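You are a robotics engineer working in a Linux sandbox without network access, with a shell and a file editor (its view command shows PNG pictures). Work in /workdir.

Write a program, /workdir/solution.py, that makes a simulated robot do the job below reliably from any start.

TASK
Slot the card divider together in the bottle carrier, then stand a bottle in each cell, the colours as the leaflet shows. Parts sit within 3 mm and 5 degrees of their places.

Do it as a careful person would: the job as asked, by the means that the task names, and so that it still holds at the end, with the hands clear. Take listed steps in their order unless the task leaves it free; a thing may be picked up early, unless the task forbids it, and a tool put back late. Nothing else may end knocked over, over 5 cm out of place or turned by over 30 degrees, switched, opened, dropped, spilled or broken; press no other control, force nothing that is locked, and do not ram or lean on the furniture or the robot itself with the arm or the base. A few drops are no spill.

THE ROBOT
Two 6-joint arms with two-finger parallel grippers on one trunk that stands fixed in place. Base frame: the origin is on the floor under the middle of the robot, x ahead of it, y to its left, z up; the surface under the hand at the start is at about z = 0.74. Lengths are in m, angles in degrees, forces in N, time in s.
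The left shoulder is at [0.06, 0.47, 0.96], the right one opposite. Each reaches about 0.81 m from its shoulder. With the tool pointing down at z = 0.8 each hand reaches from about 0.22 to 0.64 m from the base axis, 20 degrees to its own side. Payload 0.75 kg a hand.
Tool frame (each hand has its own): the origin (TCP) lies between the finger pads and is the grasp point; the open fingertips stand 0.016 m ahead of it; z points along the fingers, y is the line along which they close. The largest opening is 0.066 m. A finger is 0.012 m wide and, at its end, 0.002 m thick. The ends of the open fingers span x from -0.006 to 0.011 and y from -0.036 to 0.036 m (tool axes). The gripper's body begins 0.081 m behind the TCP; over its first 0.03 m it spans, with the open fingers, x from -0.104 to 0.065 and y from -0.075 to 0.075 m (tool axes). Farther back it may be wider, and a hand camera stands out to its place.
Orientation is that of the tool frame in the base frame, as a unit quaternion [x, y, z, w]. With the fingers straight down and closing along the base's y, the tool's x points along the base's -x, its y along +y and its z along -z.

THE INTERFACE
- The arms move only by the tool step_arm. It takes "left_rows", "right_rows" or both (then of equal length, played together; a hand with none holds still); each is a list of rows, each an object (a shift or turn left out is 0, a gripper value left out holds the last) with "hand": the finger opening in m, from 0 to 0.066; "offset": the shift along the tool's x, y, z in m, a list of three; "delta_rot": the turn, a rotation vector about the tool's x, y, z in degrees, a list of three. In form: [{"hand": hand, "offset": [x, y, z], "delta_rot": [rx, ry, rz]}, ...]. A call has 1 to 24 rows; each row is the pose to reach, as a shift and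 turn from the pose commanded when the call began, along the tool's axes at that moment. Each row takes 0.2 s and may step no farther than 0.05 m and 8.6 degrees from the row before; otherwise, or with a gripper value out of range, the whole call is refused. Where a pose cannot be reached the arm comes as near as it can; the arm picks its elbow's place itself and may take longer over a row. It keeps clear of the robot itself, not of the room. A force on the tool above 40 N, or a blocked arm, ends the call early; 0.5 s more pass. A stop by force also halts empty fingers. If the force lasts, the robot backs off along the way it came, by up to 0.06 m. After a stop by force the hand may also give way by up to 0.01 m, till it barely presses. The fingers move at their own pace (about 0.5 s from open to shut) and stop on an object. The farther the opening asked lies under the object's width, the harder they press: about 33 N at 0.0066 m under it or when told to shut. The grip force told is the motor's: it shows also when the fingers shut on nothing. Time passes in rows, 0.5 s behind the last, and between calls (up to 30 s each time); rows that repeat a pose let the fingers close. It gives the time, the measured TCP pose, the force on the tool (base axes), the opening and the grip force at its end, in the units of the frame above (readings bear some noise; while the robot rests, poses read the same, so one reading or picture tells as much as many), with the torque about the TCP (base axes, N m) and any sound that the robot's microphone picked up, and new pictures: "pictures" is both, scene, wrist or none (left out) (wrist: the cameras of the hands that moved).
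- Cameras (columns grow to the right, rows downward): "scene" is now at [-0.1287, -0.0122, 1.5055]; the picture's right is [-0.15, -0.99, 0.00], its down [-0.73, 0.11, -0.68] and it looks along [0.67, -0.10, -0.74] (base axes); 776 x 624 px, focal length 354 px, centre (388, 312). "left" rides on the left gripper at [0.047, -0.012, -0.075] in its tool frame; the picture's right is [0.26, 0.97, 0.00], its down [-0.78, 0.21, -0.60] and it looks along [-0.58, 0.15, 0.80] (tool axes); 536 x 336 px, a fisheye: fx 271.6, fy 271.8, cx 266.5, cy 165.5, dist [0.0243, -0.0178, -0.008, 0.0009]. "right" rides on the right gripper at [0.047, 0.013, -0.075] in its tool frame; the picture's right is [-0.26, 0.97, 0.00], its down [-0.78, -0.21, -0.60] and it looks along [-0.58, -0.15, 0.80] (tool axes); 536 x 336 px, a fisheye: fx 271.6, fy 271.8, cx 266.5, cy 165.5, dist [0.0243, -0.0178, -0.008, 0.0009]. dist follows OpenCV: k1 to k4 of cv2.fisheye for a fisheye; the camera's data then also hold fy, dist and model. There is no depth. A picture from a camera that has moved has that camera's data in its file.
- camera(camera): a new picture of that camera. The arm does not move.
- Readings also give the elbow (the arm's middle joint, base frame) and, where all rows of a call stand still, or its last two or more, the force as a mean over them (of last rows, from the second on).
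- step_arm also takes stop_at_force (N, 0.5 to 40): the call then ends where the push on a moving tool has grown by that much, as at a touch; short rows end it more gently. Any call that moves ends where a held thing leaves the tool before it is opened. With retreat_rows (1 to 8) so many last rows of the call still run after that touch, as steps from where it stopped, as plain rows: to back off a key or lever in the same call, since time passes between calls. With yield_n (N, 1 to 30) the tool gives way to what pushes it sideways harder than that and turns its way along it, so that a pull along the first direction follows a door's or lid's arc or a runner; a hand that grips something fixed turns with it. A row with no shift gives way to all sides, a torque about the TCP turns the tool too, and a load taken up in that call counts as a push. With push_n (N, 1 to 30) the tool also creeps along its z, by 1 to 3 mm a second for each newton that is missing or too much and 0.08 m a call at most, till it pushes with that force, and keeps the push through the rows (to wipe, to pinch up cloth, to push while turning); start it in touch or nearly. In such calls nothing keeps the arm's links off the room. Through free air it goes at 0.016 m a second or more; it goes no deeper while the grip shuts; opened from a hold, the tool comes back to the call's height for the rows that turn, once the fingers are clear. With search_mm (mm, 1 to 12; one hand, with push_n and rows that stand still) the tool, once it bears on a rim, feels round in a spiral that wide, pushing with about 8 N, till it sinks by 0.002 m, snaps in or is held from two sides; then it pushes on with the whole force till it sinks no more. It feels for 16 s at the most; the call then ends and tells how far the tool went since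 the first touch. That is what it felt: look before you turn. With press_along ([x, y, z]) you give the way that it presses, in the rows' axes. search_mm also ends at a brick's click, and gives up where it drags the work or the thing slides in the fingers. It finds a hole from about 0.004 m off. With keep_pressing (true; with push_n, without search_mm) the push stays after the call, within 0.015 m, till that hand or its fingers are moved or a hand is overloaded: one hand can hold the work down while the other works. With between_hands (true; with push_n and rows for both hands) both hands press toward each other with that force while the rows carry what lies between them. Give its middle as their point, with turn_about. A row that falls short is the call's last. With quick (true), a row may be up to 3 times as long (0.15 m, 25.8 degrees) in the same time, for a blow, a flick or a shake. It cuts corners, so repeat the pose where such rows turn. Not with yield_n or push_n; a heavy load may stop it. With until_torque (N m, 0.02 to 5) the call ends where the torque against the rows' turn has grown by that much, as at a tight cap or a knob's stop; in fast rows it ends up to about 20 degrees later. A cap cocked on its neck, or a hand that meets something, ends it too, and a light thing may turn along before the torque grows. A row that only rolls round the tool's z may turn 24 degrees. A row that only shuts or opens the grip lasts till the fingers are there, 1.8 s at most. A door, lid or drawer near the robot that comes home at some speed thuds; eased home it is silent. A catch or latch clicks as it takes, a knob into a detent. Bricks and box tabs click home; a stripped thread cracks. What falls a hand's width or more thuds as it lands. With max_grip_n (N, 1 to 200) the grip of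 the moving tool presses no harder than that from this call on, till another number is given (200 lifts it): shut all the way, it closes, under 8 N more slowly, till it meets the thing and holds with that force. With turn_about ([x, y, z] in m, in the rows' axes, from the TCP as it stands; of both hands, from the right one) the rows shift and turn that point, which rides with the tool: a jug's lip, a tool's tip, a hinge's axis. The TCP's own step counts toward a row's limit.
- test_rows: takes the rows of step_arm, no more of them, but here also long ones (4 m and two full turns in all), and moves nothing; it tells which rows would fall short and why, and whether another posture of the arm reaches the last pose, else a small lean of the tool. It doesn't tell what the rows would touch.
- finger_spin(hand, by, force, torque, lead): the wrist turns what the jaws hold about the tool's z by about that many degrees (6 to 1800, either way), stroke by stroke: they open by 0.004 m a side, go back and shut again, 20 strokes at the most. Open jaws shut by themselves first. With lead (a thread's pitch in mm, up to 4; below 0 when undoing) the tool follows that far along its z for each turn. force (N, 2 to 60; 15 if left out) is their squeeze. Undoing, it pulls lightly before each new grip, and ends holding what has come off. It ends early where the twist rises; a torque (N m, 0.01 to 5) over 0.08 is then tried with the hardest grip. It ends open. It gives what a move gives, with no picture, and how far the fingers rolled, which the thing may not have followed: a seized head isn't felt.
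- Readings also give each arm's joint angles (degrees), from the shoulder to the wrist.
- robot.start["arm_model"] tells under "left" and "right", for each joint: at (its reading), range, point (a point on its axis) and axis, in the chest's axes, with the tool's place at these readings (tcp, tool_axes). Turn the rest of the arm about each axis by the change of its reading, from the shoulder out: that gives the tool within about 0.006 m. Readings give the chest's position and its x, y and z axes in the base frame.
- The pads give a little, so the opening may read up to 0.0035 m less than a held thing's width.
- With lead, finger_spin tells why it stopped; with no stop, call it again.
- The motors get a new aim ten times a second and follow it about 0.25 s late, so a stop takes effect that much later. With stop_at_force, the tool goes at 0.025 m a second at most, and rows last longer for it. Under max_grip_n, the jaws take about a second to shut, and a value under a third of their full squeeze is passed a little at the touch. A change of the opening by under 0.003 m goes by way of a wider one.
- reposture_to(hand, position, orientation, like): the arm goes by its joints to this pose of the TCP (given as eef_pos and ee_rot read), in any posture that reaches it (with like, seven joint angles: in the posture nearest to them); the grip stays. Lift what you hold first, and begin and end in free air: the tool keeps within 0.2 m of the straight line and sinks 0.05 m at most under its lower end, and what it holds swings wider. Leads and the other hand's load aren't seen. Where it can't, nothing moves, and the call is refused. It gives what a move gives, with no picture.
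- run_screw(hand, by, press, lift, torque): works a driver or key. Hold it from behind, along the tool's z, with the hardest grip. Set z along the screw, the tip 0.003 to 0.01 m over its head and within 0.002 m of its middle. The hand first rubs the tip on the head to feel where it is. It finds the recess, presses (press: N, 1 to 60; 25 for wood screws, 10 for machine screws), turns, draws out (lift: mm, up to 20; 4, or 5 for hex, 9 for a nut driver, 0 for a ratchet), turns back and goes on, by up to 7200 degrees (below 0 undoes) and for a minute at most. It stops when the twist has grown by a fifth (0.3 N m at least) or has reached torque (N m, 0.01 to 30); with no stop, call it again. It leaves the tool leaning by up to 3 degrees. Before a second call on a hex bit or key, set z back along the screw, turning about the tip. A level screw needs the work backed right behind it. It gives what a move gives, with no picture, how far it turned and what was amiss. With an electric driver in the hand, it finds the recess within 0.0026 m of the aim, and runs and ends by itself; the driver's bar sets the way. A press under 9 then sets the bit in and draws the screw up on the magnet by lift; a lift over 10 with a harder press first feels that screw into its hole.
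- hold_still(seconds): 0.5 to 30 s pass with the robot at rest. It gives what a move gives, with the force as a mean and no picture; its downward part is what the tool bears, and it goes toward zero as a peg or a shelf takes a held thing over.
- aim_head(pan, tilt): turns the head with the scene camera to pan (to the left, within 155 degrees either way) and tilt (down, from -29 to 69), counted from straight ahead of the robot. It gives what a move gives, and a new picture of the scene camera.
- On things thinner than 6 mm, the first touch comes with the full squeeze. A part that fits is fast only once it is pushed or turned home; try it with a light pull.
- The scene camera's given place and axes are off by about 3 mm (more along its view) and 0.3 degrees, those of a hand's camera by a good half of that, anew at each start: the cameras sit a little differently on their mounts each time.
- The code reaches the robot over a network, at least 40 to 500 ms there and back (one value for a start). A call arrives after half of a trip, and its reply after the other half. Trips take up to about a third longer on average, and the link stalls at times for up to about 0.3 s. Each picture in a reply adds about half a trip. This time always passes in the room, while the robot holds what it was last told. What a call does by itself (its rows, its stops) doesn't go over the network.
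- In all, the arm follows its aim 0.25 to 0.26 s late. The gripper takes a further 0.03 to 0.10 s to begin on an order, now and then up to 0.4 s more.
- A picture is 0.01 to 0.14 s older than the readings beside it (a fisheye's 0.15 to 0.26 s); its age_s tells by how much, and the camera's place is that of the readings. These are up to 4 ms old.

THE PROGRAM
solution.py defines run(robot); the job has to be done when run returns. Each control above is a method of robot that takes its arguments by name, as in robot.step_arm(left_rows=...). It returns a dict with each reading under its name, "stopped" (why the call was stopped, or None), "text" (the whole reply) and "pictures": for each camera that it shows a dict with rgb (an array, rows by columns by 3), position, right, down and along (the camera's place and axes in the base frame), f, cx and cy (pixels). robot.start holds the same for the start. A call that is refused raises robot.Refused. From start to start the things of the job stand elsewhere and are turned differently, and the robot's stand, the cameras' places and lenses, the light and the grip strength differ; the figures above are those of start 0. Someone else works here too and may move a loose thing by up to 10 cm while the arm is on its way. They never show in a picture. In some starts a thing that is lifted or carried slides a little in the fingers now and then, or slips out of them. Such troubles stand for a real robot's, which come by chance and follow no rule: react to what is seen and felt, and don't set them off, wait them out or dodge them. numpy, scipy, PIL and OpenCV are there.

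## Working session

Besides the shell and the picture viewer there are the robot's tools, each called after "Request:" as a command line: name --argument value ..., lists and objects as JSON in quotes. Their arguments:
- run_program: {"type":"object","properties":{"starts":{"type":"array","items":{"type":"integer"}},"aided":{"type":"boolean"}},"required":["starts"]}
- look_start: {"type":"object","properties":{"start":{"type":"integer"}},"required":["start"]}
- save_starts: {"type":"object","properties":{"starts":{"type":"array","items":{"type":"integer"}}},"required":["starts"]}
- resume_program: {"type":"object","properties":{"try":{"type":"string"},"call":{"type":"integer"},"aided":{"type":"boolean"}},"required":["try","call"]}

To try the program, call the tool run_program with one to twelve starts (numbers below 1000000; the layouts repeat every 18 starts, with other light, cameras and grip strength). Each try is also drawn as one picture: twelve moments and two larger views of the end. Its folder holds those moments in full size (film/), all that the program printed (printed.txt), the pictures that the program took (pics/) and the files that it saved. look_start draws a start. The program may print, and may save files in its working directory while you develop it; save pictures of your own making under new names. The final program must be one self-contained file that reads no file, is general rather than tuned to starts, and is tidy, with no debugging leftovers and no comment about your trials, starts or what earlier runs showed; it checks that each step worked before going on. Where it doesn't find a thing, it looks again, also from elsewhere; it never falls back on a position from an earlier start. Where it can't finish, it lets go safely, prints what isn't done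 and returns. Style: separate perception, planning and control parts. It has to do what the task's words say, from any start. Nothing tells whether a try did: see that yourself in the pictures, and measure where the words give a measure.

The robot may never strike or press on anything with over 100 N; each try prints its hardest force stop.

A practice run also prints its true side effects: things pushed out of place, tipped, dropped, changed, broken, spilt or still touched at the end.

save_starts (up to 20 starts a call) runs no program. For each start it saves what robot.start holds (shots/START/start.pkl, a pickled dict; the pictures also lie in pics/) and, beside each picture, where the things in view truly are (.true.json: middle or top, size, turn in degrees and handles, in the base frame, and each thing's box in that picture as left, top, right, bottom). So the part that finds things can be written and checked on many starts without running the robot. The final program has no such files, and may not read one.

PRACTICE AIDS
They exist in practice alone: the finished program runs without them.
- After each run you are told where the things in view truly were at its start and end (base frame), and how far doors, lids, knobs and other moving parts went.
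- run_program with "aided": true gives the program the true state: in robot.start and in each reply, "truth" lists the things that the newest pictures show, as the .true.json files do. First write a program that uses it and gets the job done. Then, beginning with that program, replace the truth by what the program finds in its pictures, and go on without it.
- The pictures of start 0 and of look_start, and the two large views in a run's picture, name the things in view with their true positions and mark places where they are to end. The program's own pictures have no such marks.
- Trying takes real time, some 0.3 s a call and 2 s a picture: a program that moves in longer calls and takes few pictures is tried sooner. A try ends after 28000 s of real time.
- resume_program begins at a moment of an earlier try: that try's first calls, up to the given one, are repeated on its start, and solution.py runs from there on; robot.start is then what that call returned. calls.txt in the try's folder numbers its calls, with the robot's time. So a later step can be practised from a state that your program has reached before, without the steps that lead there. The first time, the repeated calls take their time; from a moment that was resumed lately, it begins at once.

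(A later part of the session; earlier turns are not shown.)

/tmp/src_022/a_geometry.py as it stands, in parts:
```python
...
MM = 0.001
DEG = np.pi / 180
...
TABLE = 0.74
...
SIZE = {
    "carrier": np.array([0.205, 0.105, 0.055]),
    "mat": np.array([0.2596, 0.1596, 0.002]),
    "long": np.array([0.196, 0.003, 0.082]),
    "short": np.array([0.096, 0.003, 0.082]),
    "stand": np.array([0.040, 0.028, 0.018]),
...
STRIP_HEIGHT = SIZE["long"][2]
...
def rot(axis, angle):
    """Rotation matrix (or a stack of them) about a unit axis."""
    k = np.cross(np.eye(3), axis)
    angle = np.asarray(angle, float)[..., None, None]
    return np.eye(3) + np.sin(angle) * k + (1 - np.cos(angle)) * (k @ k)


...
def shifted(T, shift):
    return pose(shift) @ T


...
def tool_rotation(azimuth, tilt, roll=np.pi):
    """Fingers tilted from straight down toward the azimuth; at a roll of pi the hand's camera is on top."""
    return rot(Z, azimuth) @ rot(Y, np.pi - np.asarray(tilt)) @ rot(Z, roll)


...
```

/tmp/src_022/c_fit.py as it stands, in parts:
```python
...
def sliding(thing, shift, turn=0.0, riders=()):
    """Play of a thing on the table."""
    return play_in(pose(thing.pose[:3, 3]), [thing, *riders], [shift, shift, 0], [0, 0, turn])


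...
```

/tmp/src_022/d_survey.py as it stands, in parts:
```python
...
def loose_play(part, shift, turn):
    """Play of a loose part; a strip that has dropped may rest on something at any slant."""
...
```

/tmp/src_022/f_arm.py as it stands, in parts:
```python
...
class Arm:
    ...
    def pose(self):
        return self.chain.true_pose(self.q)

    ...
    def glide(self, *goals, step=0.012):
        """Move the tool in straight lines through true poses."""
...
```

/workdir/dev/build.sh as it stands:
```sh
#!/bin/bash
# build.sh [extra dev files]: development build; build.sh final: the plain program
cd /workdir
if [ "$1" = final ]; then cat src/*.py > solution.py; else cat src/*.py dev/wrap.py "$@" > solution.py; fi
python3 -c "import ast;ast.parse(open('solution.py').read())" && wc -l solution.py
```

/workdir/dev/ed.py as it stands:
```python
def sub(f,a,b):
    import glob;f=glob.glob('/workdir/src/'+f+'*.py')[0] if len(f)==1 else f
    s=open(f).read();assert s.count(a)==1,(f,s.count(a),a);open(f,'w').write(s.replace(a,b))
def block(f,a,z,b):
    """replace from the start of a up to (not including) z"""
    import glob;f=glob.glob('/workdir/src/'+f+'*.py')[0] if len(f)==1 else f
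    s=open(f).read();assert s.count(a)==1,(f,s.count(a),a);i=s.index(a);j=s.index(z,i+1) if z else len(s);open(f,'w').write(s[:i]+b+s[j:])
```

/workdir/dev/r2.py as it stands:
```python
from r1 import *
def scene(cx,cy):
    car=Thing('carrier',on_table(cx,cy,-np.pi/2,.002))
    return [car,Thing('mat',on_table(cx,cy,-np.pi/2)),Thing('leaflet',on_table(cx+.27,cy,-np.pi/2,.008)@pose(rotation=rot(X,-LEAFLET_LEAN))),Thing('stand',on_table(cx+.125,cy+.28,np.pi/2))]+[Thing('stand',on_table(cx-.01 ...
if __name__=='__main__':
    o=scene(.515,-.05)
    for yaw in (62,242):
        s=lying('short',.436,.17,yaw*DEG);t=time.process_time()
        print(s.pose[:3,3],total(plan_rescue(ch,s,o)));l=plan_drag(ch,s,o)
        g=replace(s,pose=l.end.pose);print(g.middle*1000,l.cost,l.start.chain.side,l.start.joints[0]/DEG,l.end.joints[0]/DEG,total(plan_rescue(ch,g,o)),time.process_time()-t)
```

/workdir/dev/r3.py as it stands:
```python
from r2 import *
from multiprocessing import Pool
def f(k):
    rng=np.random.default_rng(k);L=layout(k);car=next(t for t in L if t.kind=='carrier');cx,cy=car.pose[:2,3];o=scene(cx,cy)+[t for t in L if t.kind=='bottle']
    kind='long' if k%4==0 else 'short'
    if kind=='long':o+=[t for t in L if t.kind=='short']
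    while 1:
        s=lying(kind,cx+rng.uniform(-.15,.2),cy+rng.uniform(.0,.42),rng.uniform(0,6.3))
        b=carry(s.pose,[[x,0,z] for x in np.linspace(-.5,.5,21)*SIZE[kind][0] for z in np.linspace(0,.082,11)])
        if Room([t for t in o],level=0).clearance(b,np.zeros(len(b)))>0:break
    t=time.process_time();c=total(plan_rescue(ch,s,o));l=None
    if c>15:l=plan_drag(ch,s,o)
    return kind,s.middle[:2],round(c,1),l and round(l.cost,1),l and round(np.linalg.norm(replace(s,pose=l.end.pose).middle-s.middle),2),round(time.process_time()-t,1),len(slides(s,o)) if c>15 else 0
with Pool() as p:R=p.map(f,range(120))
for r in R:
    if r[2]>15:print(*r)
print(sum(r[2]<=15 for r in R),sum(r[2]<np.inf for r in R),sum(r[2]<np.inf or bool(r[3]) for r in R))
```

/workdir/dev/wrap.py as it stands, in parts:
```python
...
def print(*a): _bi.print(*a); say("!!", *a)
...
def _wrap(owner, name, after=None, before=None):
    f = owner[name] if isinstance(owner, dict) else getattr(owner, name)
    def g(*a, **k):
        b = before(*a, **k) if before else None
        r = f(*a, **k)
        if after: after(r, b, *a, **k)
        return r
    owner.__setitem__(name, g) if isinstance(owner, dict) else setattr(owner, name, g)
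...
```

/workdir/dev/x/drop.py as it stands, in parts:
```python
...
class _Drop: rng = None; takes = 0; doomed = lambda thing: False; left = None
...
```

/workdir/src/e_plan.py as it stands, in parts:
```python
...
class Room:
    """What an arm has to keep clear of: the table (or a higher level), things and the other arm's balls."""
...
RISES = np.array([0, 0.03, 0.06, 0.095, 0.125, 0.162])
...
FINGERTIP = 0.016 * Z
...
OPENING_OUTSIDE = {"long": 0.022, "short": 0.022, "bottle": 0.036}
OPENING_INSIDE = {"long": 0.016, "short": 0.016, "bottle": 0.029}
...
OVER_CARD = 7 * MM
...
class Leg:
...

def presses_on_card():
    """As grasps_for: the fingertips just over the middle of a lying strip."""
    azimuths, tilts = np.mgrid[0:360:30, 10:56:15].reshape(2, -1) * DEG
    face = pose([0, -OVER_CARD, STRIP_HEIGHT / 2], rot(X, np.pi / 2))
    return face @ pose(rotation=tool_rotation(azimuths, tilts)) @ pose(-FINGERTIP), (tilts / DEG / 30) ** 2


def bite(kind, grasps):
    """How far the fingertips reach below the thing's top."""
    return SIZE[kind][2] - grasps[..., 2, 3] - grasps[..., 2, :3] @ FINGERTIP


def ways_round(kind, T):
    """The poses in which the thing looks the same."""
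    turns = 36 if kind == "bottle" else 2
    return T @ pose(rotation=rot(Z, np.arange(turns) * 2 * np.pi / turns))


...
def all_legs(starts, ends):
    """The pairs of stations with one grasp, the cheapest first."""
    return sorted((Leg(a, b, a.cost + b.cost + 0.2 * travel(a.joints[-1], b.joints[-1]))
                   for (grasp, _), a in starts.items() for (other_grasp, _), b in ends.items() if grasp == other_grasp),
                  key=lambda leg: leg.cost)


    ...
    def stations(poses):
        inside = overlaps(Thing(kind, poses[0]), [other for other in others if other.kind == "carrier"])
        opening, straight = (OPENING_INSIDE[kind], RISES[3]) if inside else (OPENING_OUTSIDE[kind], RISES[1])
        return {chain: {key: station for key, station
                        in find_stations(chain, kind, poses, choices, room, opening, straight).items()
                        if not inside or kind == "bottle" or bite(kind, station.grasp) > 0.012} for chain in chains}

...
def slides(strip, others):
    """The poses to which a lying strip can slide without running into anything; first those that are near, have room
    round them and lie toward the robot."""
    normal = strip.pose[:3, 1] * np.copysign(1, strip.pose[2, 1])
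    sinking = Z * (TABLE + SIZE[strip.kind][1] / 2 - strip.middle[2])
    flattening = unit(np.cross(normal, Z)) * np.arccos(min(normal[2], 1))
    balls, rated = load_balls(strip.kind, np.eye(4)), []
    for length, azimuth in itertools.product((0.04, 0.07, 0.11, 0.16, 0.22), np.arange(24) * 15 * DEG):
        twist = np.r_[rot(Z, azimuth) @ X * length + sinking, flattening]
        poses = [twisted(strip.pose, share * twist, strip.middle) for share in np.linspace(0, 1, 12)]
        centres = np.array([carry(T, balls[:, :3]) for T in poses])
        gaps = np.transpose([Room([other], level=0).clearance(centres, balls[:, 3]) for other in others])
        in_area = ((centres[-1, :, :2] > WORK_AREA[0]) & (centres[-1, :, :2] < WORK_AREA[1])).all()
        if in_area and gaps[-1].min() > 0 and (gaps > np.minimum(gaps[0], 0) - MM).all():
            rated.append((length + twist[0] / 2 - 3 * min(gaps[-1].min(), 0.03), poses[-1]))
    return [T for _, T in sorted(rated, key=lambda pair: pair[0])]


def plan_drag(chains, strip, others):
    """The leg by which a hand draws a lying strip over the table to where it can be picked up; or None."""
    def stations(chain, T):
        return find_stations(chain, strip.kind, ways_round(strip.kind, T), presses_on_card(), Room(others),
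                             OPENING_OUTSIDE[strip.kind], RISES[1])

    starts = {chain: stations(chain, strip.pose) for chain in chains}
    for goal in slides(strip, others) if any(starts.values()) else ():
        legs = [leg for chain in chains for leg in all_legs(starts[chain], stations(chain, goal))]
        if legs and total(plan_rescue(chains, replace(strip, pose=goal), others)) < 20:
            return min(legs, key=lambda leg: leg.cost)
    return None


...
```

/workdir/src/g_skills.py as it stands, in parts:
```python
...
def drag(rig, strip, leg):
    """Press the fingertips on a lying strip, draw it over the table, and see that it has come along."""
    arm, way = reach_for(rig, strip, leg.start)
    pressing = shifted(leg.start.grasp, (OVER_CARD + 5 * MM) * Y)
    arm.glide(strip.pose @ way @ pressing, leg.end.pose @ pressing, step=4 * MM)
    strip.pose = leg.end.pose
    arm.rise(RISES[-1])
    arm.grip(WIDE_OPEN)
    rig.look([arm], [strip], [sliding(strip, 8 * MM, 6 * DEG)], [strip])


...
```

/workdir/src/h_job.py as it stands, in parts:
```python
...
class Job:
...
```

```bash
cd /workdir/dev && cat > /tmp/e.py <<'E'
from ed import *
block('e','def presses_on_card():','def bite(','''def presses_on(kind):
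    """As grasps_for: the fingertips just over a lying strip, at its middle or, for the sake of reach, near its edge."""
    x, z, azimuths, tilts = np.mgrid[-1:2, -1:2, 0:360:30, 10:71:15].reshape(4, -1)
    aside = np.c_[x, 0 * x, z] * (SIZE[kind] / 2 - 0.016)
    face = pose(aside + [0, -OVER_CARD, STRIP_HEIGHT / 2], rot(X, np.pi / 2))
    return (face @ pose(rotation=tool_rotation(azimuths * DEG, tilts * DEG)) @ pose(-FINGERTIP),
            (tilts / 30) ** 2 + 100 * np.linalg.norm(aside, axis=1))


''')
sub('e','''ways_round(strip.kind, T), presses_on_card(), Room(others),
                             OPENING_OUTSIDE[strip.kind], RISES[1])''','''ways_round(strip.kind, T), presses_on(strip.kind), Room(others),
                             OPENING_INSIDE[strip.kind], RISES[1])''')
sub('e','(0.04, 0.07, 0.11, 0.16, 0.22)','(0.05, 0.08, 0.12, 0.17, 0.23)')
sub('e','''for chain in chains for leg in all_legs(starts[chain], stations(chain, goal))]''','''for chain in chains if starts[chain] for leg in all_legs(starts[chain], stations(chain, goal))]''')
sub('g','''    pressing = shifted(leg.start.grasp, (OVER_CARD + 5 * MM) * Y)
    arm.glide(strip.pose @ way @ pressing, leg.end.pose @ pressing, step=4 * MM)
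    strip.pose = leg.end.pose
''','''    start, end = (T @ shifted(leg.start.grasp, 2 * OVER_CARD * Y) for T in (strip.pose @ way, leg.end.pose))
    arm.glide(start, end, step=4 * MM)
    strip.pose = shifted(leg.end.pose, (arm.pose - end)[:3, 3] * [1, 1, 0])
''')
sub('g','[sliding(strip, 8 * MM, 6 * DEG)]','[loose_play(strip, 8 * MM, 6 * DEG)]')
E
PYTHONPATH=. python3 /tmp/e.py; OMP_NUM_THREADS=1 timeout 570 python3 r3.py | grep -v "^long.* 1[5-9]\.[0-9] [0-9]"
```

```text
short [0.65 0.12] inf 9.9 0.05 1.4 28
short [0.76 0.32] inf 18.2 0.05 1.2 23
short [0.7  0.04] inf None None 0.0 23
short [0.71 0.22] inf 8.8 0.05 1.4 29
long [0.72 0.04] inf None None 0.0 37
short [0.56 0.24] inf 2.5 0.05 2.6 38
short [0.63 0.06] inf 11.0 0.08 2.1 17
short [0.68 0.13] inf 14.1 0.12 3.7 30
short [0.66 0.03] inf 20.5 0.05 1.3 19
short [0.65 0.2 ] 17.3 4.8 0.05 2.0 39
short [0.76 0.44] inf 9.4 0.05 1.3 37
short [0.69 0.18] inf 8.9 0.05 1.2 20
long [ 0.65 -0.03] 23.4 None None 1.1 5
short [ 0.68 -0.02] inf None None 0.1 22
long [0.71 0.21] inf None None 1.3 8
long [0.7  0.17] inf None None 0.9 1
short [0.68 0.19] inf 8.2 0.05 1.0 34
short [0.66 0.09] 18.7 10.9 0.05 1.3 26
short [0.72 0.12] inf None None 0.0 27
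short [0.71 0.16] inf None None 1.5 29
short [ 0.69 -0.02] inf None None 0.0 23
long [ 0.64 -0.03] inf None None 8.7 25
short [0.63 0.12] inf 5.0 0.05 2.5 28
short [0.65 0.16] inf 7.8 0.05 2.1 19
short [0.66 0.23] inf 4.4 0.05 2.3 28
short [0.65 0.1 ] inf 9.2 0.05 1.3 31
short [0.66 0.02] inf None None 0.1 2
short [0.69 0.17] inf None None 2.6 25
short [0.76 0.35] inf 11.5 0.05 1.1 29
short [ 0.67 -0.05] inf None None 0.0 29
82 93 108
```

```bash
cd /workdir && (cd dev && python3 -c "
from ed import *
sub('g','(arm.pose - end)[:3, 3] * [1, 1, 0]','(arm.pose[:3, 3] - end[:3, 3]) * [1, 1, 0]')") && cat > dev/x/strips.py <<'E'
MOST_TROUBLES = 4
_work0 = Job.work
def _work(job):
    n = Counter()
    def doomed(t):
        fresh = not t.fallen and t.pose[2, 3] < TABLE + .01
        n[t.kind] += fresh
        return fresh and n[t.kind] <= (1 if t.kind == "long" else 2)
    _Drop.doomed = doomed
    class _Next(BaseException): pass
    def nxt(r, b, *a):
        if job.table.places[3].part: raise _Next
    _wrap(Job, "step", nxt)
    try: _work0(job)
    except _Next: print("DIVIDER OK")
Job.work = _work
Job.finish = lambda job: None
E
dev/build.sh dev/x/drop.py dev/x/strips.py
```

```text
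2396 solution.py
```

Request:
run_program --starts '[300,301,302,303,304,305,306,307]' --aided true

```text
start 300: the program ran to its end; ended at 516 s after 205 calls; force stops 0; side effects: none; picture: runs/026_start300/film.png
truly, at the start (base frame, m): long divider strip middle [0.59, 0.18, 0.781], turned -90.0 degrees; short divider strip middle [0.45, 0.1, 0.781], turned 0.0 degrees; short divider strip middle [0.45, 0.17, 0.781], turned 0.0 degrees; short divider strip middle [0.45, 0.24, 0.781], turned 0.0 degrees; miniature bottle middle [0.318, -0.138, 0.809], turned 109.0 degrees; miniature bottle middle [0.469, -0.487, 0.809], turned 38.0 degrees; miniature bottle middle [0.332, -0.494, 0.809], turned -61.0 degrees; miniature bottle middle [0.421, -0.262, 0.809], turned 146.0 degrees; miniature bottle middle [0.453, -0.374, 0.809], turned -11.0 degrees; miniature bottle middle [0.596, -0.232, 0.809], turned -65.0 degrees; miniature bottle middle [0.601, -0.402, 0.809], turned -141.0 degrees; miniature bottle middle [0.607, -0.038, 0.809], turned -108.0 degrees; bottle carrier middle [0.465, -0.1, 0.769], turned -90.0 degrees
truly, at the end (base frame, m): long divider strip middle [0.455, -0.095, 0.786], turned -78.0 degrees; short divider strip middle [0.45, 0.1, 0.781], turned 0.0 degrees; short divider strip middle [0.45, 0.17, 0.781], turned 0.0 degrees; short divider strip middle [0.45, 0.24, 0.781], turned 0.0 degrees; miniature bottle middle [0.318, -0.138, 0.809], turned 109.0 degrees; miniature bottle middle [0.469, -0.487, 0.809], turned 38.0 degrees; miniature bottle middle [0.332, -0.494, 0.809], turned -61.0 degrees; miniature bottle middle [0.421, -0.262, 0.809], turned 146.0 degrees; miniature bottle middle [0.453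, -0.374, 0.809], turned -11.0 degrees; miniature bottle middle [0.596, -0.232, 0.809], turned -65.0 degrees; miniature bottle middle [0.601, -0.402, 0.809], turned -141.0 degrees; miniature bottle middle [0.607, -0.038, 0.809], turned -108.0 degrees; bottle carrier middle [0.465, -0.1, 0.769], turned -90.0 degrees; leaflet middle [0.801, -0.074, 0.873], turned -90.0 degrees
Trouble: the left arm stopped: dev drop.
Trouble: not seen where expected: long strip.
Trouble: not seen where expected: long strip.
Trouble: not seen where expected: long strip.
Trouble: not seen where expected: long strip.

start 301: the program ran to its end; ended at 919 s after 382 calls; force stops 0; side effects: none; picture: runs/026_start301/film.png
truly, at the start (base frame, m): long divider strip middle [0.64, 0.38, 0.781], turned -90.0 degrees; short divider strip middle [0.5, 0.3, 0.781], turned 0.0 degrees; short divider strip middle [0.5, 0.37, 0.781], turned 0.0 degrees; short divider strip middle [0.5, 0.44, 0.781], turned 0.0 degrees; miniature bottle middle [0.415, 0.101, 0.809], turned 143.0 degrees; miniature bottle middle [0.753, -0.214, 0.809], turned 56.0 degrees; miniature bottle middle [0.467, -0.29, 0.809], turned 3.0 degrees; miniature bottle middle [0.613, -0.043, 0.809], turned 114.0 degrees; miniature bottle middle [0.534, -0.143, 0.809], turned 64.0 degrees; miniature bottle middle [0.464, -0.377, 0.809], turned 108.0 degrees; miniature bottle middle [0.7, -0.385, 0.809], turned 142.0 degrees; miniature bottle middle [0.292, -0.185, 0.809], turned 18.0 degrees; bottle carrier middle [0.515, 0.1, 0.769], turned -90.0 degrees
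truly, at the end (base frame, m): long divider strip middle [0.516, 0.1, 0.787], turned -90.0 degrees; short divider strip middle [0.615, 0.043, 0.743], turned 87.0 degrees; short divider strip middle [0.597, 0.242, 0.743], turned 58.0 degrees; short divider strip middle [0.5, 0.44, 0.781], turned 0.0 degrees; miniature bottle middle [0.415, 0.101, 0.809], turned 143.0 degrees; miniature bottle middle [0.753, -0.214, 0.809], turned 56.0 degrees; miniature bottle middle [0.467, -0.29, 0.809], turned 3.0 degrees; miniature bottle middle [0.613, -0.043, 0.809], turned 114.0 degrees; miniature bottle middle [0.534, -0.143, 0.809], turned 64.0 degrees; miniature bottle middle [0.464, -0.377, 0.809], turned 108.0 degrees; miniature bottle middle [0.7, -0.385, 0.809], turned 142.0 degrees; miniature bottle middle [0.292, -0.185, 0.809], turned 18.0 degrees; bottle carrier middle [0.515, 0.1, 0.769], turned -90.0 degrees; leaflet middle [0.8, 0.198, 0.873], turned -84.0 degrees
Trouble: the left arm stopped: dev drop.
Trouble: the left arm stopped: dev drop.
Trouble: the left arm stopped: dev drop.
Trouble: the left hand missed the short strip.
Trouble: no part found for the left slot.
Trouble: the left hand missed the short strip.

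start 302: the program ran to its end; ended at 490 s after 205 calls; force stops 0; side effects: cross strip is still touched; picture: runs/026_start302/film.png
truly, at the start (base frame, m): long divider strip middle [0.59, 0.38, 0.781], turned -90.0 degrees; short divider strip middle [0.45, 0.3, 0.781], turned 0.0 degrees; short divider strip middle [0.45, 0.37, 0.781], turned 0.0 degrees; short divider strip middle [0.45, 0.44, 0.781], turned 0.0 degrees; miniature bottle middle [0.337, -0.144, 0.809], turned -52.0 degrees; miniature bottle middle [0.451, -0.34, 0.809], turned 89.0 degrees; miniature bottle middle [0.306, 0.089, 0.809], turned 36.0 degrees; miniature bottle middle [0.519, -0.109, 0.809], turned -94.0 degrees; miniature bottle middle [0.597, 0.024, 0.809], turned -89.0 degrees; miniature bottle middle [0.246, -0.223, 0.809], turned 91.0 degrees; miniature bottle middle [0.684, -0.221, 0.809], turned 92.0 degrees; miniature bottle middle [0.583, -0.219, 0.809], turned -16.0 degrees; bottle carrier middle [0.465, 0.1, 0.769], turned -90.0 degrees
truly, at the end (base frame, m): long divider strip middle [0.465, 0.1, 0.787], turned -90.0 degrees; short divider strip middle [0.358, 0.009, 0.984], turned 1.0 degrees; short divider strip middle [0.45, 0.37, 0.781], turned 0.0 degrees; short divider strip middle [0.45, 0.44, 0.781], turned 0.0 degrees; miniature bottle middle [0.337, -0.144, 0.809], turned -52.0 degrees; miniature bottle middle [0.451, -0.34, 0.809], turned 89.0 degrees; miniature bottle middle [0.306, 0.089, 0.809], turned 36.0 degrees; miniature bottle middle [0.519, -0.109, 0.809], turned -94.0 degrees; miniature bottle middle [0.597, 0.024, 0.809], turned -89.0 degrees; miniature bottle middle [0.246, -0.223, 0.809], turned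 91.0 degrees; miniature bottle middle [0.684, -0.221, 0.809], turned 92.0 degrees; miniature bottle middle [0.583, -0.219, 0.809], turned -16.0 degrees; bottle carrier middle [0.465, 0.099, 0.769], turned -90.0 degrees; leaflet middle [0.756, 0.202, 0.873], turned -92.0 degrees
Trouble: the left arm stopped: dev drop.
Trouble: the left arm stopped: dev drop.
Trouble: no way to fill the middle slot.
Trouble: no way to fill the middle slot.
Trouble: no way to fill the middle slot.
Trouble: no way to fill the middle slot.

start 303: the program ran to its end; ended at 1030 s after 379 calls; force stops 0; side effects: none; picture: runs/026_start303/film.png
truly, at the start (base frame, m): long divider strip middle [0.69, 0.28, 0.781], turned -90.0 degrees; short divider strip middle [0.55, 0.2, 0.781], turned 0.0 degrees; short divider strip middle [0.55, 0.27, 0.781], turned 0.0 degrees; short divider strip middle [0.55, 0.34, 0.781], turned 0.0 degrees; miniature bottle middle [0.624, -0.464, 0.809], turned 99.0 degrees; miniature bottle middle [0.635, -0.232, 0.809], turned -171.0 degrees; miniature bottle middle [0.354, -0.246, 0.809], turned -6.0 degrees; miniature bottle middle [0.363, -0.348, 0.809], turned 115.0 degrees; miniature bottle middle [0.699, -0.051, 0.809], turned -17.0 degrees; miniature bottle middle [0.534, -0.223, 0.809], turned 54.0 degrees; miniature bottle middle [0.362, -0.114, 0.809], turned 116.0 degrees; miniature bottle middle [0.735, 0.127, 0.809], turned 161.0 degrees; bottle carrier middle [0.565, 0.0, 0.769], turned -90.0 degrees
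truly, at the end (base frame, m): long divider strip middle [0.6, 0.167, 0.811], turned -100.0 degrees; short divider strip middle [0.544, 0.201, 0.781], turned 0.0 degrees; short divider strip middle [0.55, 0.272, 0.781], turned 0.0 degrees; short divider strip middle [0.55, 0.34, 0.781], turned 0.0 degrees; miniature bottle middle [0.624, -0.464, 0.809], turned 99.0 degrees; miniature bottle middle [0.635, -0.232, 0.809], turned -171.0 degrees; miniature bottle middle [0.354, -0.246, 0.809], turned -6.0 degrees; miniature bottle middle [0.363, -0.348, 0.809], turned 115.0 degrees; miniature bottle middle [0.699, -0.051, 0.809], turned -17.0 degrees; miniature bottle middle [0.534, -0.223, 0.809], turned 54.0 degrees; miniature bottle middle [0.362, -0.114, 0.809], turned 116.0 degrees; miniature bottle middle [0.735, 0.127, 0.809], turned 161.0 degrees; bottle carrier middle [0.565, 0.0, 0.769], turned -90.0 degrees; leaflet middle [0.897, -0.075, 0.873], turned -89.0 degrees
Trouble: the left arm stopped: dev drop.
Trouble: no part found for the long grooves.
Trouble: no part found for the long grooves.
Trouble: no part found for the long grooves.
Trouble: no part found for the long grooves.

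start 304: the program ran to its end; ended at 1228 s after 437 calls; force stops 0; side effects: none; picture: runs/026_start304/film.png
truly, at the start (base frame, m): long divider strip middle [0.59, 0.28, 0.781], turned -90.0 degrees; short divider strip middle [0.45, 0.2, 0.781], turned 0.0 degrees; short divider strip middle [0.45, 0.27, 0.781], turned 0.0 degrees; short divider strip middle [0.45, 0.34, 0.781], turned 0.0 degrees; miniature bottle middle [0.577, 0.08, 0.809], turned 77.0 degrees; miniature bottle middle [0.546, -0.503, 0.809], turned -25.0 degrees; miniature bottle middle [0.452, -0.551, 0.809], turned -74.0 degrees; miniature bottle middle [0.642, -0.195, 0.809], turned 69.0 degrees; miniature bottle middle [0.56, -0.253, 0.809], turned -34.0 degrees; miniature bottle middle [0.383, -0.254, 0.809], turned 126.0 degrees; miniature bottle middle [0.237, -0.274, 0.809], turned -14.0 degrees; miniature bottle middle [0.624, -0.065, 0.809], turned 20.0 degrees; bottle carrier middle [0.465, 0.0, 0.769], turned -90.0 degrees
truly, at the end (base frame, m): long divider strip middle [0.466, 0.0, 0.787], turned -90.0 degrees; short divider strip middle [0.466, 0.008, 0.827], turned 0.0 degrees; short divider strip middle [0.45, 0.27, 0.781], turned 0.0 degrees; short divider strip middle [0.45, 0.34, 0.781], turned 0.0 degrees; miniature bottle middle [0.577, 0.08, 0.809], turned 77.0 degrees; miniature bottle middle [0.546, -0.503, 0.809], turned -25.0 degrees; miniature bottle middle [0.452, -0.551, 0.809], turned -74.0 degrees; miniature bottle middle [0.642, -0.195, 0.809], turned 69.0 degrees; miniature bottle middle [0.56, -0.253, 0.809], turned -34.0 degrees; miniature bottle middle [0.383, -0.254, 0.809], turned 126.0 degrees; miniature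 bottle middle [0.237, -0.274, 0.809], turned -14.0 degrees; miniature bottle middle [0.624, -0.065, 0.809], turned 20.0 degrees; leaflet middle [0.795, 0.005, 0.873], turned -93.0 degrees; bottle carrier middle [0.465, 0.0, 0.769], turned -90.0 degrees
Trouble: the left arm stopped: dev drop.
Trouble: the left arm stopped: dev drop.
Trouble: no part found for the left slot.
Trouble: no part found for the left slot.
Trouble: no part found for the left slot.
Trouble: no part found for the left slot.

start 305: the program ran to its end; ended at 489 s after 198 calls; force stops 0; side effects: none; picture: runs/026_start305/film.png
truly, at the start (base frame, m): long divider strip middle [0.64, 0.28, 0.781], turned -90.0 degrees; short divider strip middle [0.5, 0.2, 0.781], turned 0.0 degrees; short divider strip middle [0.5, 0.27, 0.781], turned 0.0 degrees; short divider strip middle [0.5, 0.34, 0.781], turned 0.0 degrees; miniature bottle middle [0.649, -0.026, 0.809], turned -48.0 degrees; miniature bottle middle [0.624, -0.476, 0.809], turned -143.0 degrees; miniature bottle middle [0.357, -0.009, 0.809], turned 47.0 degrees; miniature bottle middle [0.496, -0.294, 0.809], turned 13.0 degrees; miniature bottle middle [0.598, -0.314, 0.809], turned 173.0 degrees; miniature bottle middle [0.546, -0.199, 0.809], turned 113.0 degrees; miniature bottle middle [0.341, -0.31, 0.809], turned 108.0 degrees; miniature bottle middle [0.647, 0.052, 0.809], turned -17.0 degrees; bottle carrier middle [0.515, 0.0, 0.769], turned -90.0 degrees
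truly, at the end (base frame, m): long divider strip middle [0.673, 0.282, 0.754], turned -88.0 degrees; short divider strip middle [0.5, 0.2, 0.781], turned 0.0 degrees; short divider strip middle [0.5, 0.27, 0.781], turned 0.0 degrees; short divider strip middle [0.5, 0.34, 0.781], turned 0.0 degrees; miniature bottle middle [0.649, -0.026, 0.809], turned -48.0 degrees; miniature bottle middle [0.624, -0.476, 0.809], turned -143.0 degrees; miniature bottle middle [0.357, -0.009, 0.809], turned 47.0 degrees; miniature bottle middle [0.496, -0.294, 0.809], turned 13.0 degrees; miniature bottle middle [0.598, -0.314, 0.809], turned 173.0 degrees; miniature bottle middle [0.546, -0.199, 0.809], turned 113.0 degrees; miniature bottle middle [0.341, -0.31, 0.809], turned 108.0 degrees; miniature bottle middle [0.647, 0.052, 0.809], turned -17.0 degrees; notebook middle [0.83, 0.55, 0.746], turned -98.0 degrees; leaflet middle [0.825, 0.038, 0.873], turned -95.0 degrees; bottle carrier middle [0.515, 0.0, 0.769], turned -90.0 degrees
Trouble: the left arm stopped: dev drop.
Trouble: not seen where expected: long strip.
Trouble: not seen where expected: long strip.
Trouble: not seen where expected: long strip.
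Trouble: not seen where expected: long strip.

start 306: the program ran to its end; ended at 1152 s after 476 calls; force stops 0; side effects: none; picture: runs/026_start306/film.png
truly, at the start (base frame, m): long divider strip middle [0.59, 0.28, 0.781], turned -90.0 degrees; short divider strip middle [0.45, 0.2, 0.781], turned 0.0 degrees; short divider strip middle [0.45, 0.27, 0.781], turned 0.0 degrees; short divider strip middle [0.45, 0.34, 0.781], turned 0.0 degrees; miniature bottle middle [0.623, -0.017, 0.809], turned 0.0 degrees; miniature bottle middle [0.443, -0.308, 0.809], turned -84.0 degrees; miniature bottle middle [0.475, -0.397, 0.809], turned -82.0 degrees; miniature bottle middle [0.536, -0.238, 0.809], turned -70.0 degrees; miniature bottle middle [0.635, -0.168, 0.809], turned 117.0 degrees; miniature bottle middle [0.262, -0.214, 0.809], turned 23.0 degrees; miniature bottle middle [0.356, -0.423, 0.809], turned -129.0 degrees; miniature bottle middle [0.292, -0.337, 0.809], turned 124.0 degrees; bottle carrier middle [0.465, 0.0, 0.769], turned -90.0 degrees
truly, at the end (base frame, m): long divider strip middle [0.465, 0.0, 0.787], turned 90.0 degrees; short divider strip middle [0.466, 0.001, 0.819], turned 0.0 degrees; short divider strip middle [0.45, 0.27, 0.781], turned 0.0 degrees; short divider strip middle [0.45, 0.34, 0.781], turned 0.0 degrees; miniature bottle middle [0.623, -0.017, 0.809], turned 0.0 degrees; miniature bottle middle [0.443, -0.308, 0.809], turned -84.0 degrees; miniature bottle middle [0.475, -0.397, 0.809], turned -82.0 degrees; miniature bottle middle [0.536, -0.238, 0.809], turned -70.0 degrees; miniature bottle middle [0.635, -0.168, 0.809], turned 117.0 degrees; miniature bottle middle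 [0.262, -0.214, 0.809], turned 23.0 degrees; miniature bottle middle [0.356, -0.423, 0.809], turned -129.0 degrees; miniature bottle middle [0.292, -0.337, 0.809], turned 124.0 degrees; leaflet middle [0.795, -0.004, 0.873], turned -89.0 degrees; bottle carrier middle [0.465, 0.0, 0.769], turned -90.0 degrees
Trouble: the left arm stopped: dev drop.
Trouble: the left arm stopped: dev drop.
Trouble: no part found for the left slot.
Trouble: no part found for the left slot.
Trouble: no part found for the left slot.
Trouble: no part found for the left slot.

start 307: the program ran to its end; ended at 319 s after 133 calls; force stops 0; side effects: none; picture: runs/026_start307/film.png
truly, at the start (base frame, m): long divider strip middle [0.59, 0.28, 0.781], turned -90.0 degrees; short divider strip middle [0.45, 0.2, 0.781], turned 0.0 degrees; short divider strip middle [0.45, 0.27, 0.781], turned 0.0 degrees; short divider strip middle [0.45, 0.34, 0.781], turned 0.0 degrees; miniature bottle middle [0.588, -0.142, 0.809], turned -107.0 degrees; miniature bottle middle [0.33, -0.125, 0.809], turned -29.0 degrees; miniature bottle middle [0.419, -0.223, 0.809], turned 77.0 degrees; miniature bottle middle [0.596, -0.074, 0.809], turned -4.0 degrees; miniature bottle middle [0.384, -0.506, 0.809], turned -108.0 degrees; miniature bottle middle [0.4, -0.383, 0.809], turned 31.0 degrees; miniature bottle middle [0.54, -0.284, 0.809], turned 173.0 degrees; miniature bottle middle [0.498, -0.191, 0.809], turned 0.0 degrees; bottle carrier middle [0.465, 0.0, 0.769], turned -90.0 degrees; leaflet middle [0.77, 0.066, 0.873], turned -82.0 degrees
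truly, at the end (base frame, m): long divider strip middle [0.6, 0.155, 0.741], turned -90.0 degrees; short divider strip middle [0.45, 0.2, 0.781], turned 0.0 degrees; short divider strip middle [0.45, 0.27, 0.781], turned 0.0 degrees; short divider strip middle [0.45, 0.34, 0.781], turned 0.0 degrees; miniature bottle middle [0.588, -0.142, 0.809], turned -107.0 degrees; miniature bottle middle [0.33, -0.125, 0.809], turned -29.0 degrees; miniature bottle middle [0.419, -0.223, 0.809], turned 77.0 degrees; miniature bottle middle [0.596, -0.074, 0.809], turned -4.0 degrees; miniature bottle middle [0.384, -0.506, 0.809], turned -108.0 degrees; miniature bottle middle [0.4, -0.383, 0.809], turned 31.0 degrees; miniature bottle middle [0.54, -0.284, 0.809], turned 173.0 degrees; miniature bottle middle [0.498, -0.191, 0.809], turned 0.0 degrees; leaflet middle [0.77, 0.066, 0.873], turned -82.0 degrees; bottle carrier middle [0.465, 0.0, 0.769], turned -90.0 degrees
Trouble: the left arm stopped: dev drop.
Trouble: not seen where expected: long strip.
CRASH f.scene)
    ~~~~~~~~~~~~~~~~^^^^^^^^^^^^^^^^^^^
  File "solution.py", line 2325, in g
    if after: after(r, b, *a, **k)
              ~~~~~^^^^^^^^^^^^^^^
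  File "solution.py", line 2343, in _fp
    for t in table.loose: say("   ", t.name, t.pose[:2, 3] / MM, round(float(likeness(nearest_views(views, t.top, table.things(t)), t, table.things())), 2), _err(t, pool))
                                                                             ~~~~~~~~^^^^^^^^^^^^^^^^^^^^^^^^^^^^^^^^^^^^^^^^^^^^^^^^^^^^^^^^^^^^^^^^^
  File "solution.py", line 817, in likeness
    return (support(views, thing, others, 0) + support(views, thing, others, 1)) / 2
            ~~~~~~~^^^^^^^^^^^^^^^^^^^^^^^^^
  File "solution.py", line 641, in support
    hits = np.concatenate([outline.hits()[(outline.patch == patch) | (patch is None)] for outline in outlines])
ValueError: need at least one array to concatenate
```

```bash
cd /workdir && cat dev/replay.py; for s in 300 303 304 305 306 307; do echo == $s; grep -n "PLAN\|!!\|DRAG\|look False" runs/026_start$s/trace.txt | cut -c1-170 | tail -n +2 | head -7; done; python3 - <<'E'
import pickle,glob
for s in (300,301,303,304,305,306,307):
    st,log=pickle.load(open(f'/workdir/runs/026_start{s}/log.pkl','rb'))
    seen={}
    for c in log[-40:]:
        if isinstance(c[2],dict):
            for t in c[2].get('truth') or []:
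                if 'strip' in t['name'] and t['tilt']>1: seen[t['name'],round(t['centre'][1],1)]=(t['name'][:5],t['centre'],t['yaw'],t['tilt'],t['foot_top_z'])
    print(s,*seen.values())
E
```

```text
"""replay.py RUN...: replays a run with its own solution.py and stores every locate()/take_stock() input in RUN/looks.pkl"""
import sys,pickle,cv2,types,numpy as np,os
class Stop(BaseException):pass
class Replay:
    class Refused(Exception):pass
    def __init__(s,run): s.run=run;s.start,s.log=pickle.load(open(run+'/log.pkl','rb'));s.i=0;s.n=0;s.names=sorted((f for f in os.listdir(run+'/pics') if f.endswith('png') and not f.startswith('000')),key=lambda f:int(f.split('_')[0]))
    def __getattr__(s,name):
        def call(**k):
            if s.i>=len(s.log) or s.log[s.i][0]!=name: print('diverged',s.i,name);raise Stop
            o=s.log[s.i][2];s.i+=1
            if isinstance(o,str):raise s.Refused(o)
            s.n+=1;o=dict(o,pictures={c:dict(p) for c,p in o['pictures'].items()})
            for c,p in o['pictures'].items():
                f=f'/workdir/{s.run}/pics/'+s.names.pop(0);assert c in f;p['rgb']=cv2.imread(f)[...,::-1].copy();s.last=f
            return o
        return call
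for run in sys.argv[1:]:
    m=types.ModuleType('sol');sys.modules['sol']=m;exec(compile(open(run+'/solution.py').read(),'sol','exec'),m.__dict__);R=Replay(run);out=[]
    vi=m.View.__init__
    def init(s,*a,vi=vi,**k):vi(s,*a,**k);s.file=R.last
    m.View.__init__=init
    def dump(x,ids):
        if isinstance(x,(list,tuple)):return [dump(y,ids) for y in x]
        if isinstance(x,m.Play):return dict(T='play',members=dump(x.members,ids),spread=x.spread.copy(),pivot=x.pivot.copy())
        if id(x) not in ids:
            ids[id(x)]=dict(T='thing',kind=x.kind,pose=x.pose.copy(),colour=x.colour) if isinstance(x,m.Thing) else dict(T='view',file=x.file,pose=x.pose.copy(),balls=x.balls,opening=x.opening,lens={k:v for k,v in vars(x.lens).items() if k!='masks'})
        return ids[id(x)]
    loc=m.locate
    def locate(*a,loc=loc,**k):
        e=dict(n=R.n,what='look',args=dump(a[:5],{}),truth=list(m._D.fresh),carrier=dump(m._D.job.table.carrier,{}));e['ok']=loc(*a,**k);e['after']=dump(a[:5],{});out.append(e);return e['ok']
    m.locate=locate
    fp=m.Table.take_stock
    def take_stock(t,views,*a,fp=fp):
        out.append(dict(n=R.n,what='parts',args=dump([views,t.things(*t.loose),m._D.job.scene],{}),truth=[t for e in R.log[max(R.i-90,0):R.i] if isinstance(e[2],dict) for t in e[2].get('truth') or []]));return fp(t,views,*a)
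    m.Table.take_stock=take_stock
    def plan_step(chains,t,*a,ps=m.plan_step):
        out.append(dict(n=R.n,what='plan',errors=[c.errors.copy() for c in chains],spots=a[0],table=dump([[t.carrier,t.mat or t.carrier,t.leaflet],t.stands,t.loose,[[p.part] if p.part else [] for p in t.places]],{}),colours=[p.colour for p in t.places]));return ps(chains,t,*a)
    m.plan_step=plan_step
    so=sys.stdout;sys.stdout=open(os.devnull,'w')
    try:m.run(R,'/tmp/replay.txt',None);sys.stdout=so
    except Stop:sys.stdout=so;print(run,'diverged at',R.n,'of',len(R.log))
    pickle.dump(out,open(run+'/looks.pkl','wb'));print(run,len(out),[e['n'] for e in out if not e.get('ok',1)])
== 300
62:[72 154s] PLAN 0.1s ('long strip', array([592.1, 182.9, 899.7]), 'long grooves', [('left', 42, 1.6)])
64:[73 159s] !! Trouble: the left arm stopped: dev drop.
95:[102 210s] PLAN 1.4s ('long strip', array([496. , -79.4, 773.9]), 'long grooves', [('right', 90, 1.1), ('left', 35, 0.3)])
97:[105 246s]   look False long strip [0.0] err[ 0.4 -0.1 -0.1] lean 72.3/73 moved [ 0. -0.  0.  0.  0. -0.] [ 0.  0. -0. -0.  0.  0.]
98:[105 246s] !! Trouble: not seen where expected: long strip.
129:[133 298s] PLAN 0.8s ('long strip', array([495.9, -79.4, 774.2]), 'long grooves', [('right', 90, 1.0), ('left', 35, 0.3)])
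130:[133 298s] DRAG 0.8s [458.6 -91.2 786.5] normal [ 0.4 -0.2  0.9] None
== 303
62:[71 151s] PLAN 0.4s ('long strip', array([679.2, 284.6, 902.2]), 'long grooves', [('left', 28, 0.4), ('right', 48, 4.0)])
64:[72 155s] !! Trouble: the left arm stopped: dev drop.
151:[148 354s] !! Trouble: no part found for the long grooves.
237:[225 581s] !! Trouble: no part found for the long grooves.
323:[304 814s] !! Trouble: no part found for the long grooves.
409:[379 1030s] !! Trouble: no part found for the long grooves.
== 304
62:[71 171s] PLAN 0.1s ('long strip', array([593.4, 288.3, 900.8]), 'long grooves', [('left', 35, 0.5)])
66:[74 182s] !! Trouble: the left arm stopped: dev drop.
99:[105 244s] PLAN 0.2s ('short strip', array([457.7, 207.5, 740. ]), 'middle slot', [('left', 35, 1.4)])
108:[116 275s] PLAN 0.1s ('short strip', array([458.5, 208.6, 900.3]), 'middle slot', [('left', 35, 0.7)])
110:[117 279s] !! Trouble: the left arm stopped: dev drop.
194:[200 516s] !! Trouble: no part found for the left slot.
277:[277 758s] !! Trouble: no part found for the left slot.
== 305
62:[70 145s] !! Trouble: the left arm stopped: dev drop.
93:[98 191s] PLAN 2.7s ('long strip', array([632.7, 281.1, 766.8]), 'long grooves', [('left', 128, 11.0), ('right', 35, 0.4)])
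95:[101 228s]   look False long strip [0.0] err[-1.4  0.8 -0.5] lean 108.3/108 moved [ 0.  0.  0.  0. -0.  0.] [ 0. -0.  0.  0. -0.  0.]
96:[101 228s] !! Trouble: not seen where expected: long strip.
126:[130 286s] PLAN 1.3s ('long strip', array([632.4, 281. , 766.3]), 'long grooves', [('left', 128, 11.4), ('right', 35, 0.4)])
127:[130 286s] DRAG 0.4s [671.2 282.8 753.3] normal [0.3 0.  0.9] None
129:[134 319s]   look False long strip [0.0] err[-1.6  0.9 -1.2] lean 108.5/108 moved [ 0.  0. -0. -0.  0.  0.] [ 0.  0.  0. -0.  0. -0.]
== 306
62:[71 148s] !! Trouble: the left arm stopped: dev drop.
93:[99 192s] PLAN 2.5s ('long strip', array([593.1, 279.6, 762.1]), 'long grooves', [('left', 100, 3.6), ('right', 35, 0.4)])
104:[112 248s] PLAN 0.4s ('long strip', array([592. , 280.6, 921.7]), 'long grooves', [('left', 100, 0.6), ('right', 35, 0.4)])
114:[124 271s] PLAN 0.1s ('long strip', array([356.1,   0.7, 938.9]), 'long grooves', [('right', 35, 1.1)])
134:[144 308s] PLAN 0.1s ('short strip', array([457.4, 200.1, 740. ]), 'middle slot', [('left', 35, 1.3)])
143:[154 325s] PLAN 0.0s ('short strip', array([458. , 203.8, 900.5]), 'middle slot', [('left', 35, 0.7)])
148:[160 345s] !! Trouble: the left arm stopped: dev drop.
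== 307
62:[72 166s] PLAN 0.2s ('long strip', array([591.5, 281.6, 901.4]), 'long grooves', [('left', 35, 0.4)])
64:[73 170s] !! Trouble: the left arm stopped: dev drop.
95:[101 220s] PLAN 1.9s ('long strip', array([559.5, 155.4, 742.9]), 'long grooves', [('left', 119, 8.7), ('right', 35, 2.1)])
97:[104 256s]   look False long strip [0.0] err[0.1 0.2 1. ] lean 90.6/90 moved [-0.  0. -0.  0. -0.  0.] [ 0. -0.  0. -0. -0.  0.]
98:[104 256s] !! Trouble: not seen where expected: long strip.
119:[133 318s] !! CRASH f.scene)
300 ('long ', [0.455, -0.095, 0.786], -78.0, 73, [0.745, 0.826])
301 ('short', [0.615, 0.043, 0.743], 87.0, 92, [0.74, 0.746]) ('short', [0.597, 0.242, 0.743], 58.0, 90, [0.74, 0.746])
303 ('long ', [0.6, 0.167, 0.811], -100.0, 36, [0.739, 0.883]) ('short', [0.544, 0.201, 0.781], 0.0, 2, [0.74, 0.822]) ('short', [0.55, 0.272, 0.781], 0.0, 4, [0.74, 0.822])
304
305 ('long ', [0.673, 0.282, 0.754], -88.0, 108, [0.74, 0.768])
306 ('short', [0.466, 0.001, 0.819], 0.0, 16, [0.778, 0.861])
307 ('long ', [0.6, 0.155, 0.741], -90.0, 90, [0.74, 0.743])
```

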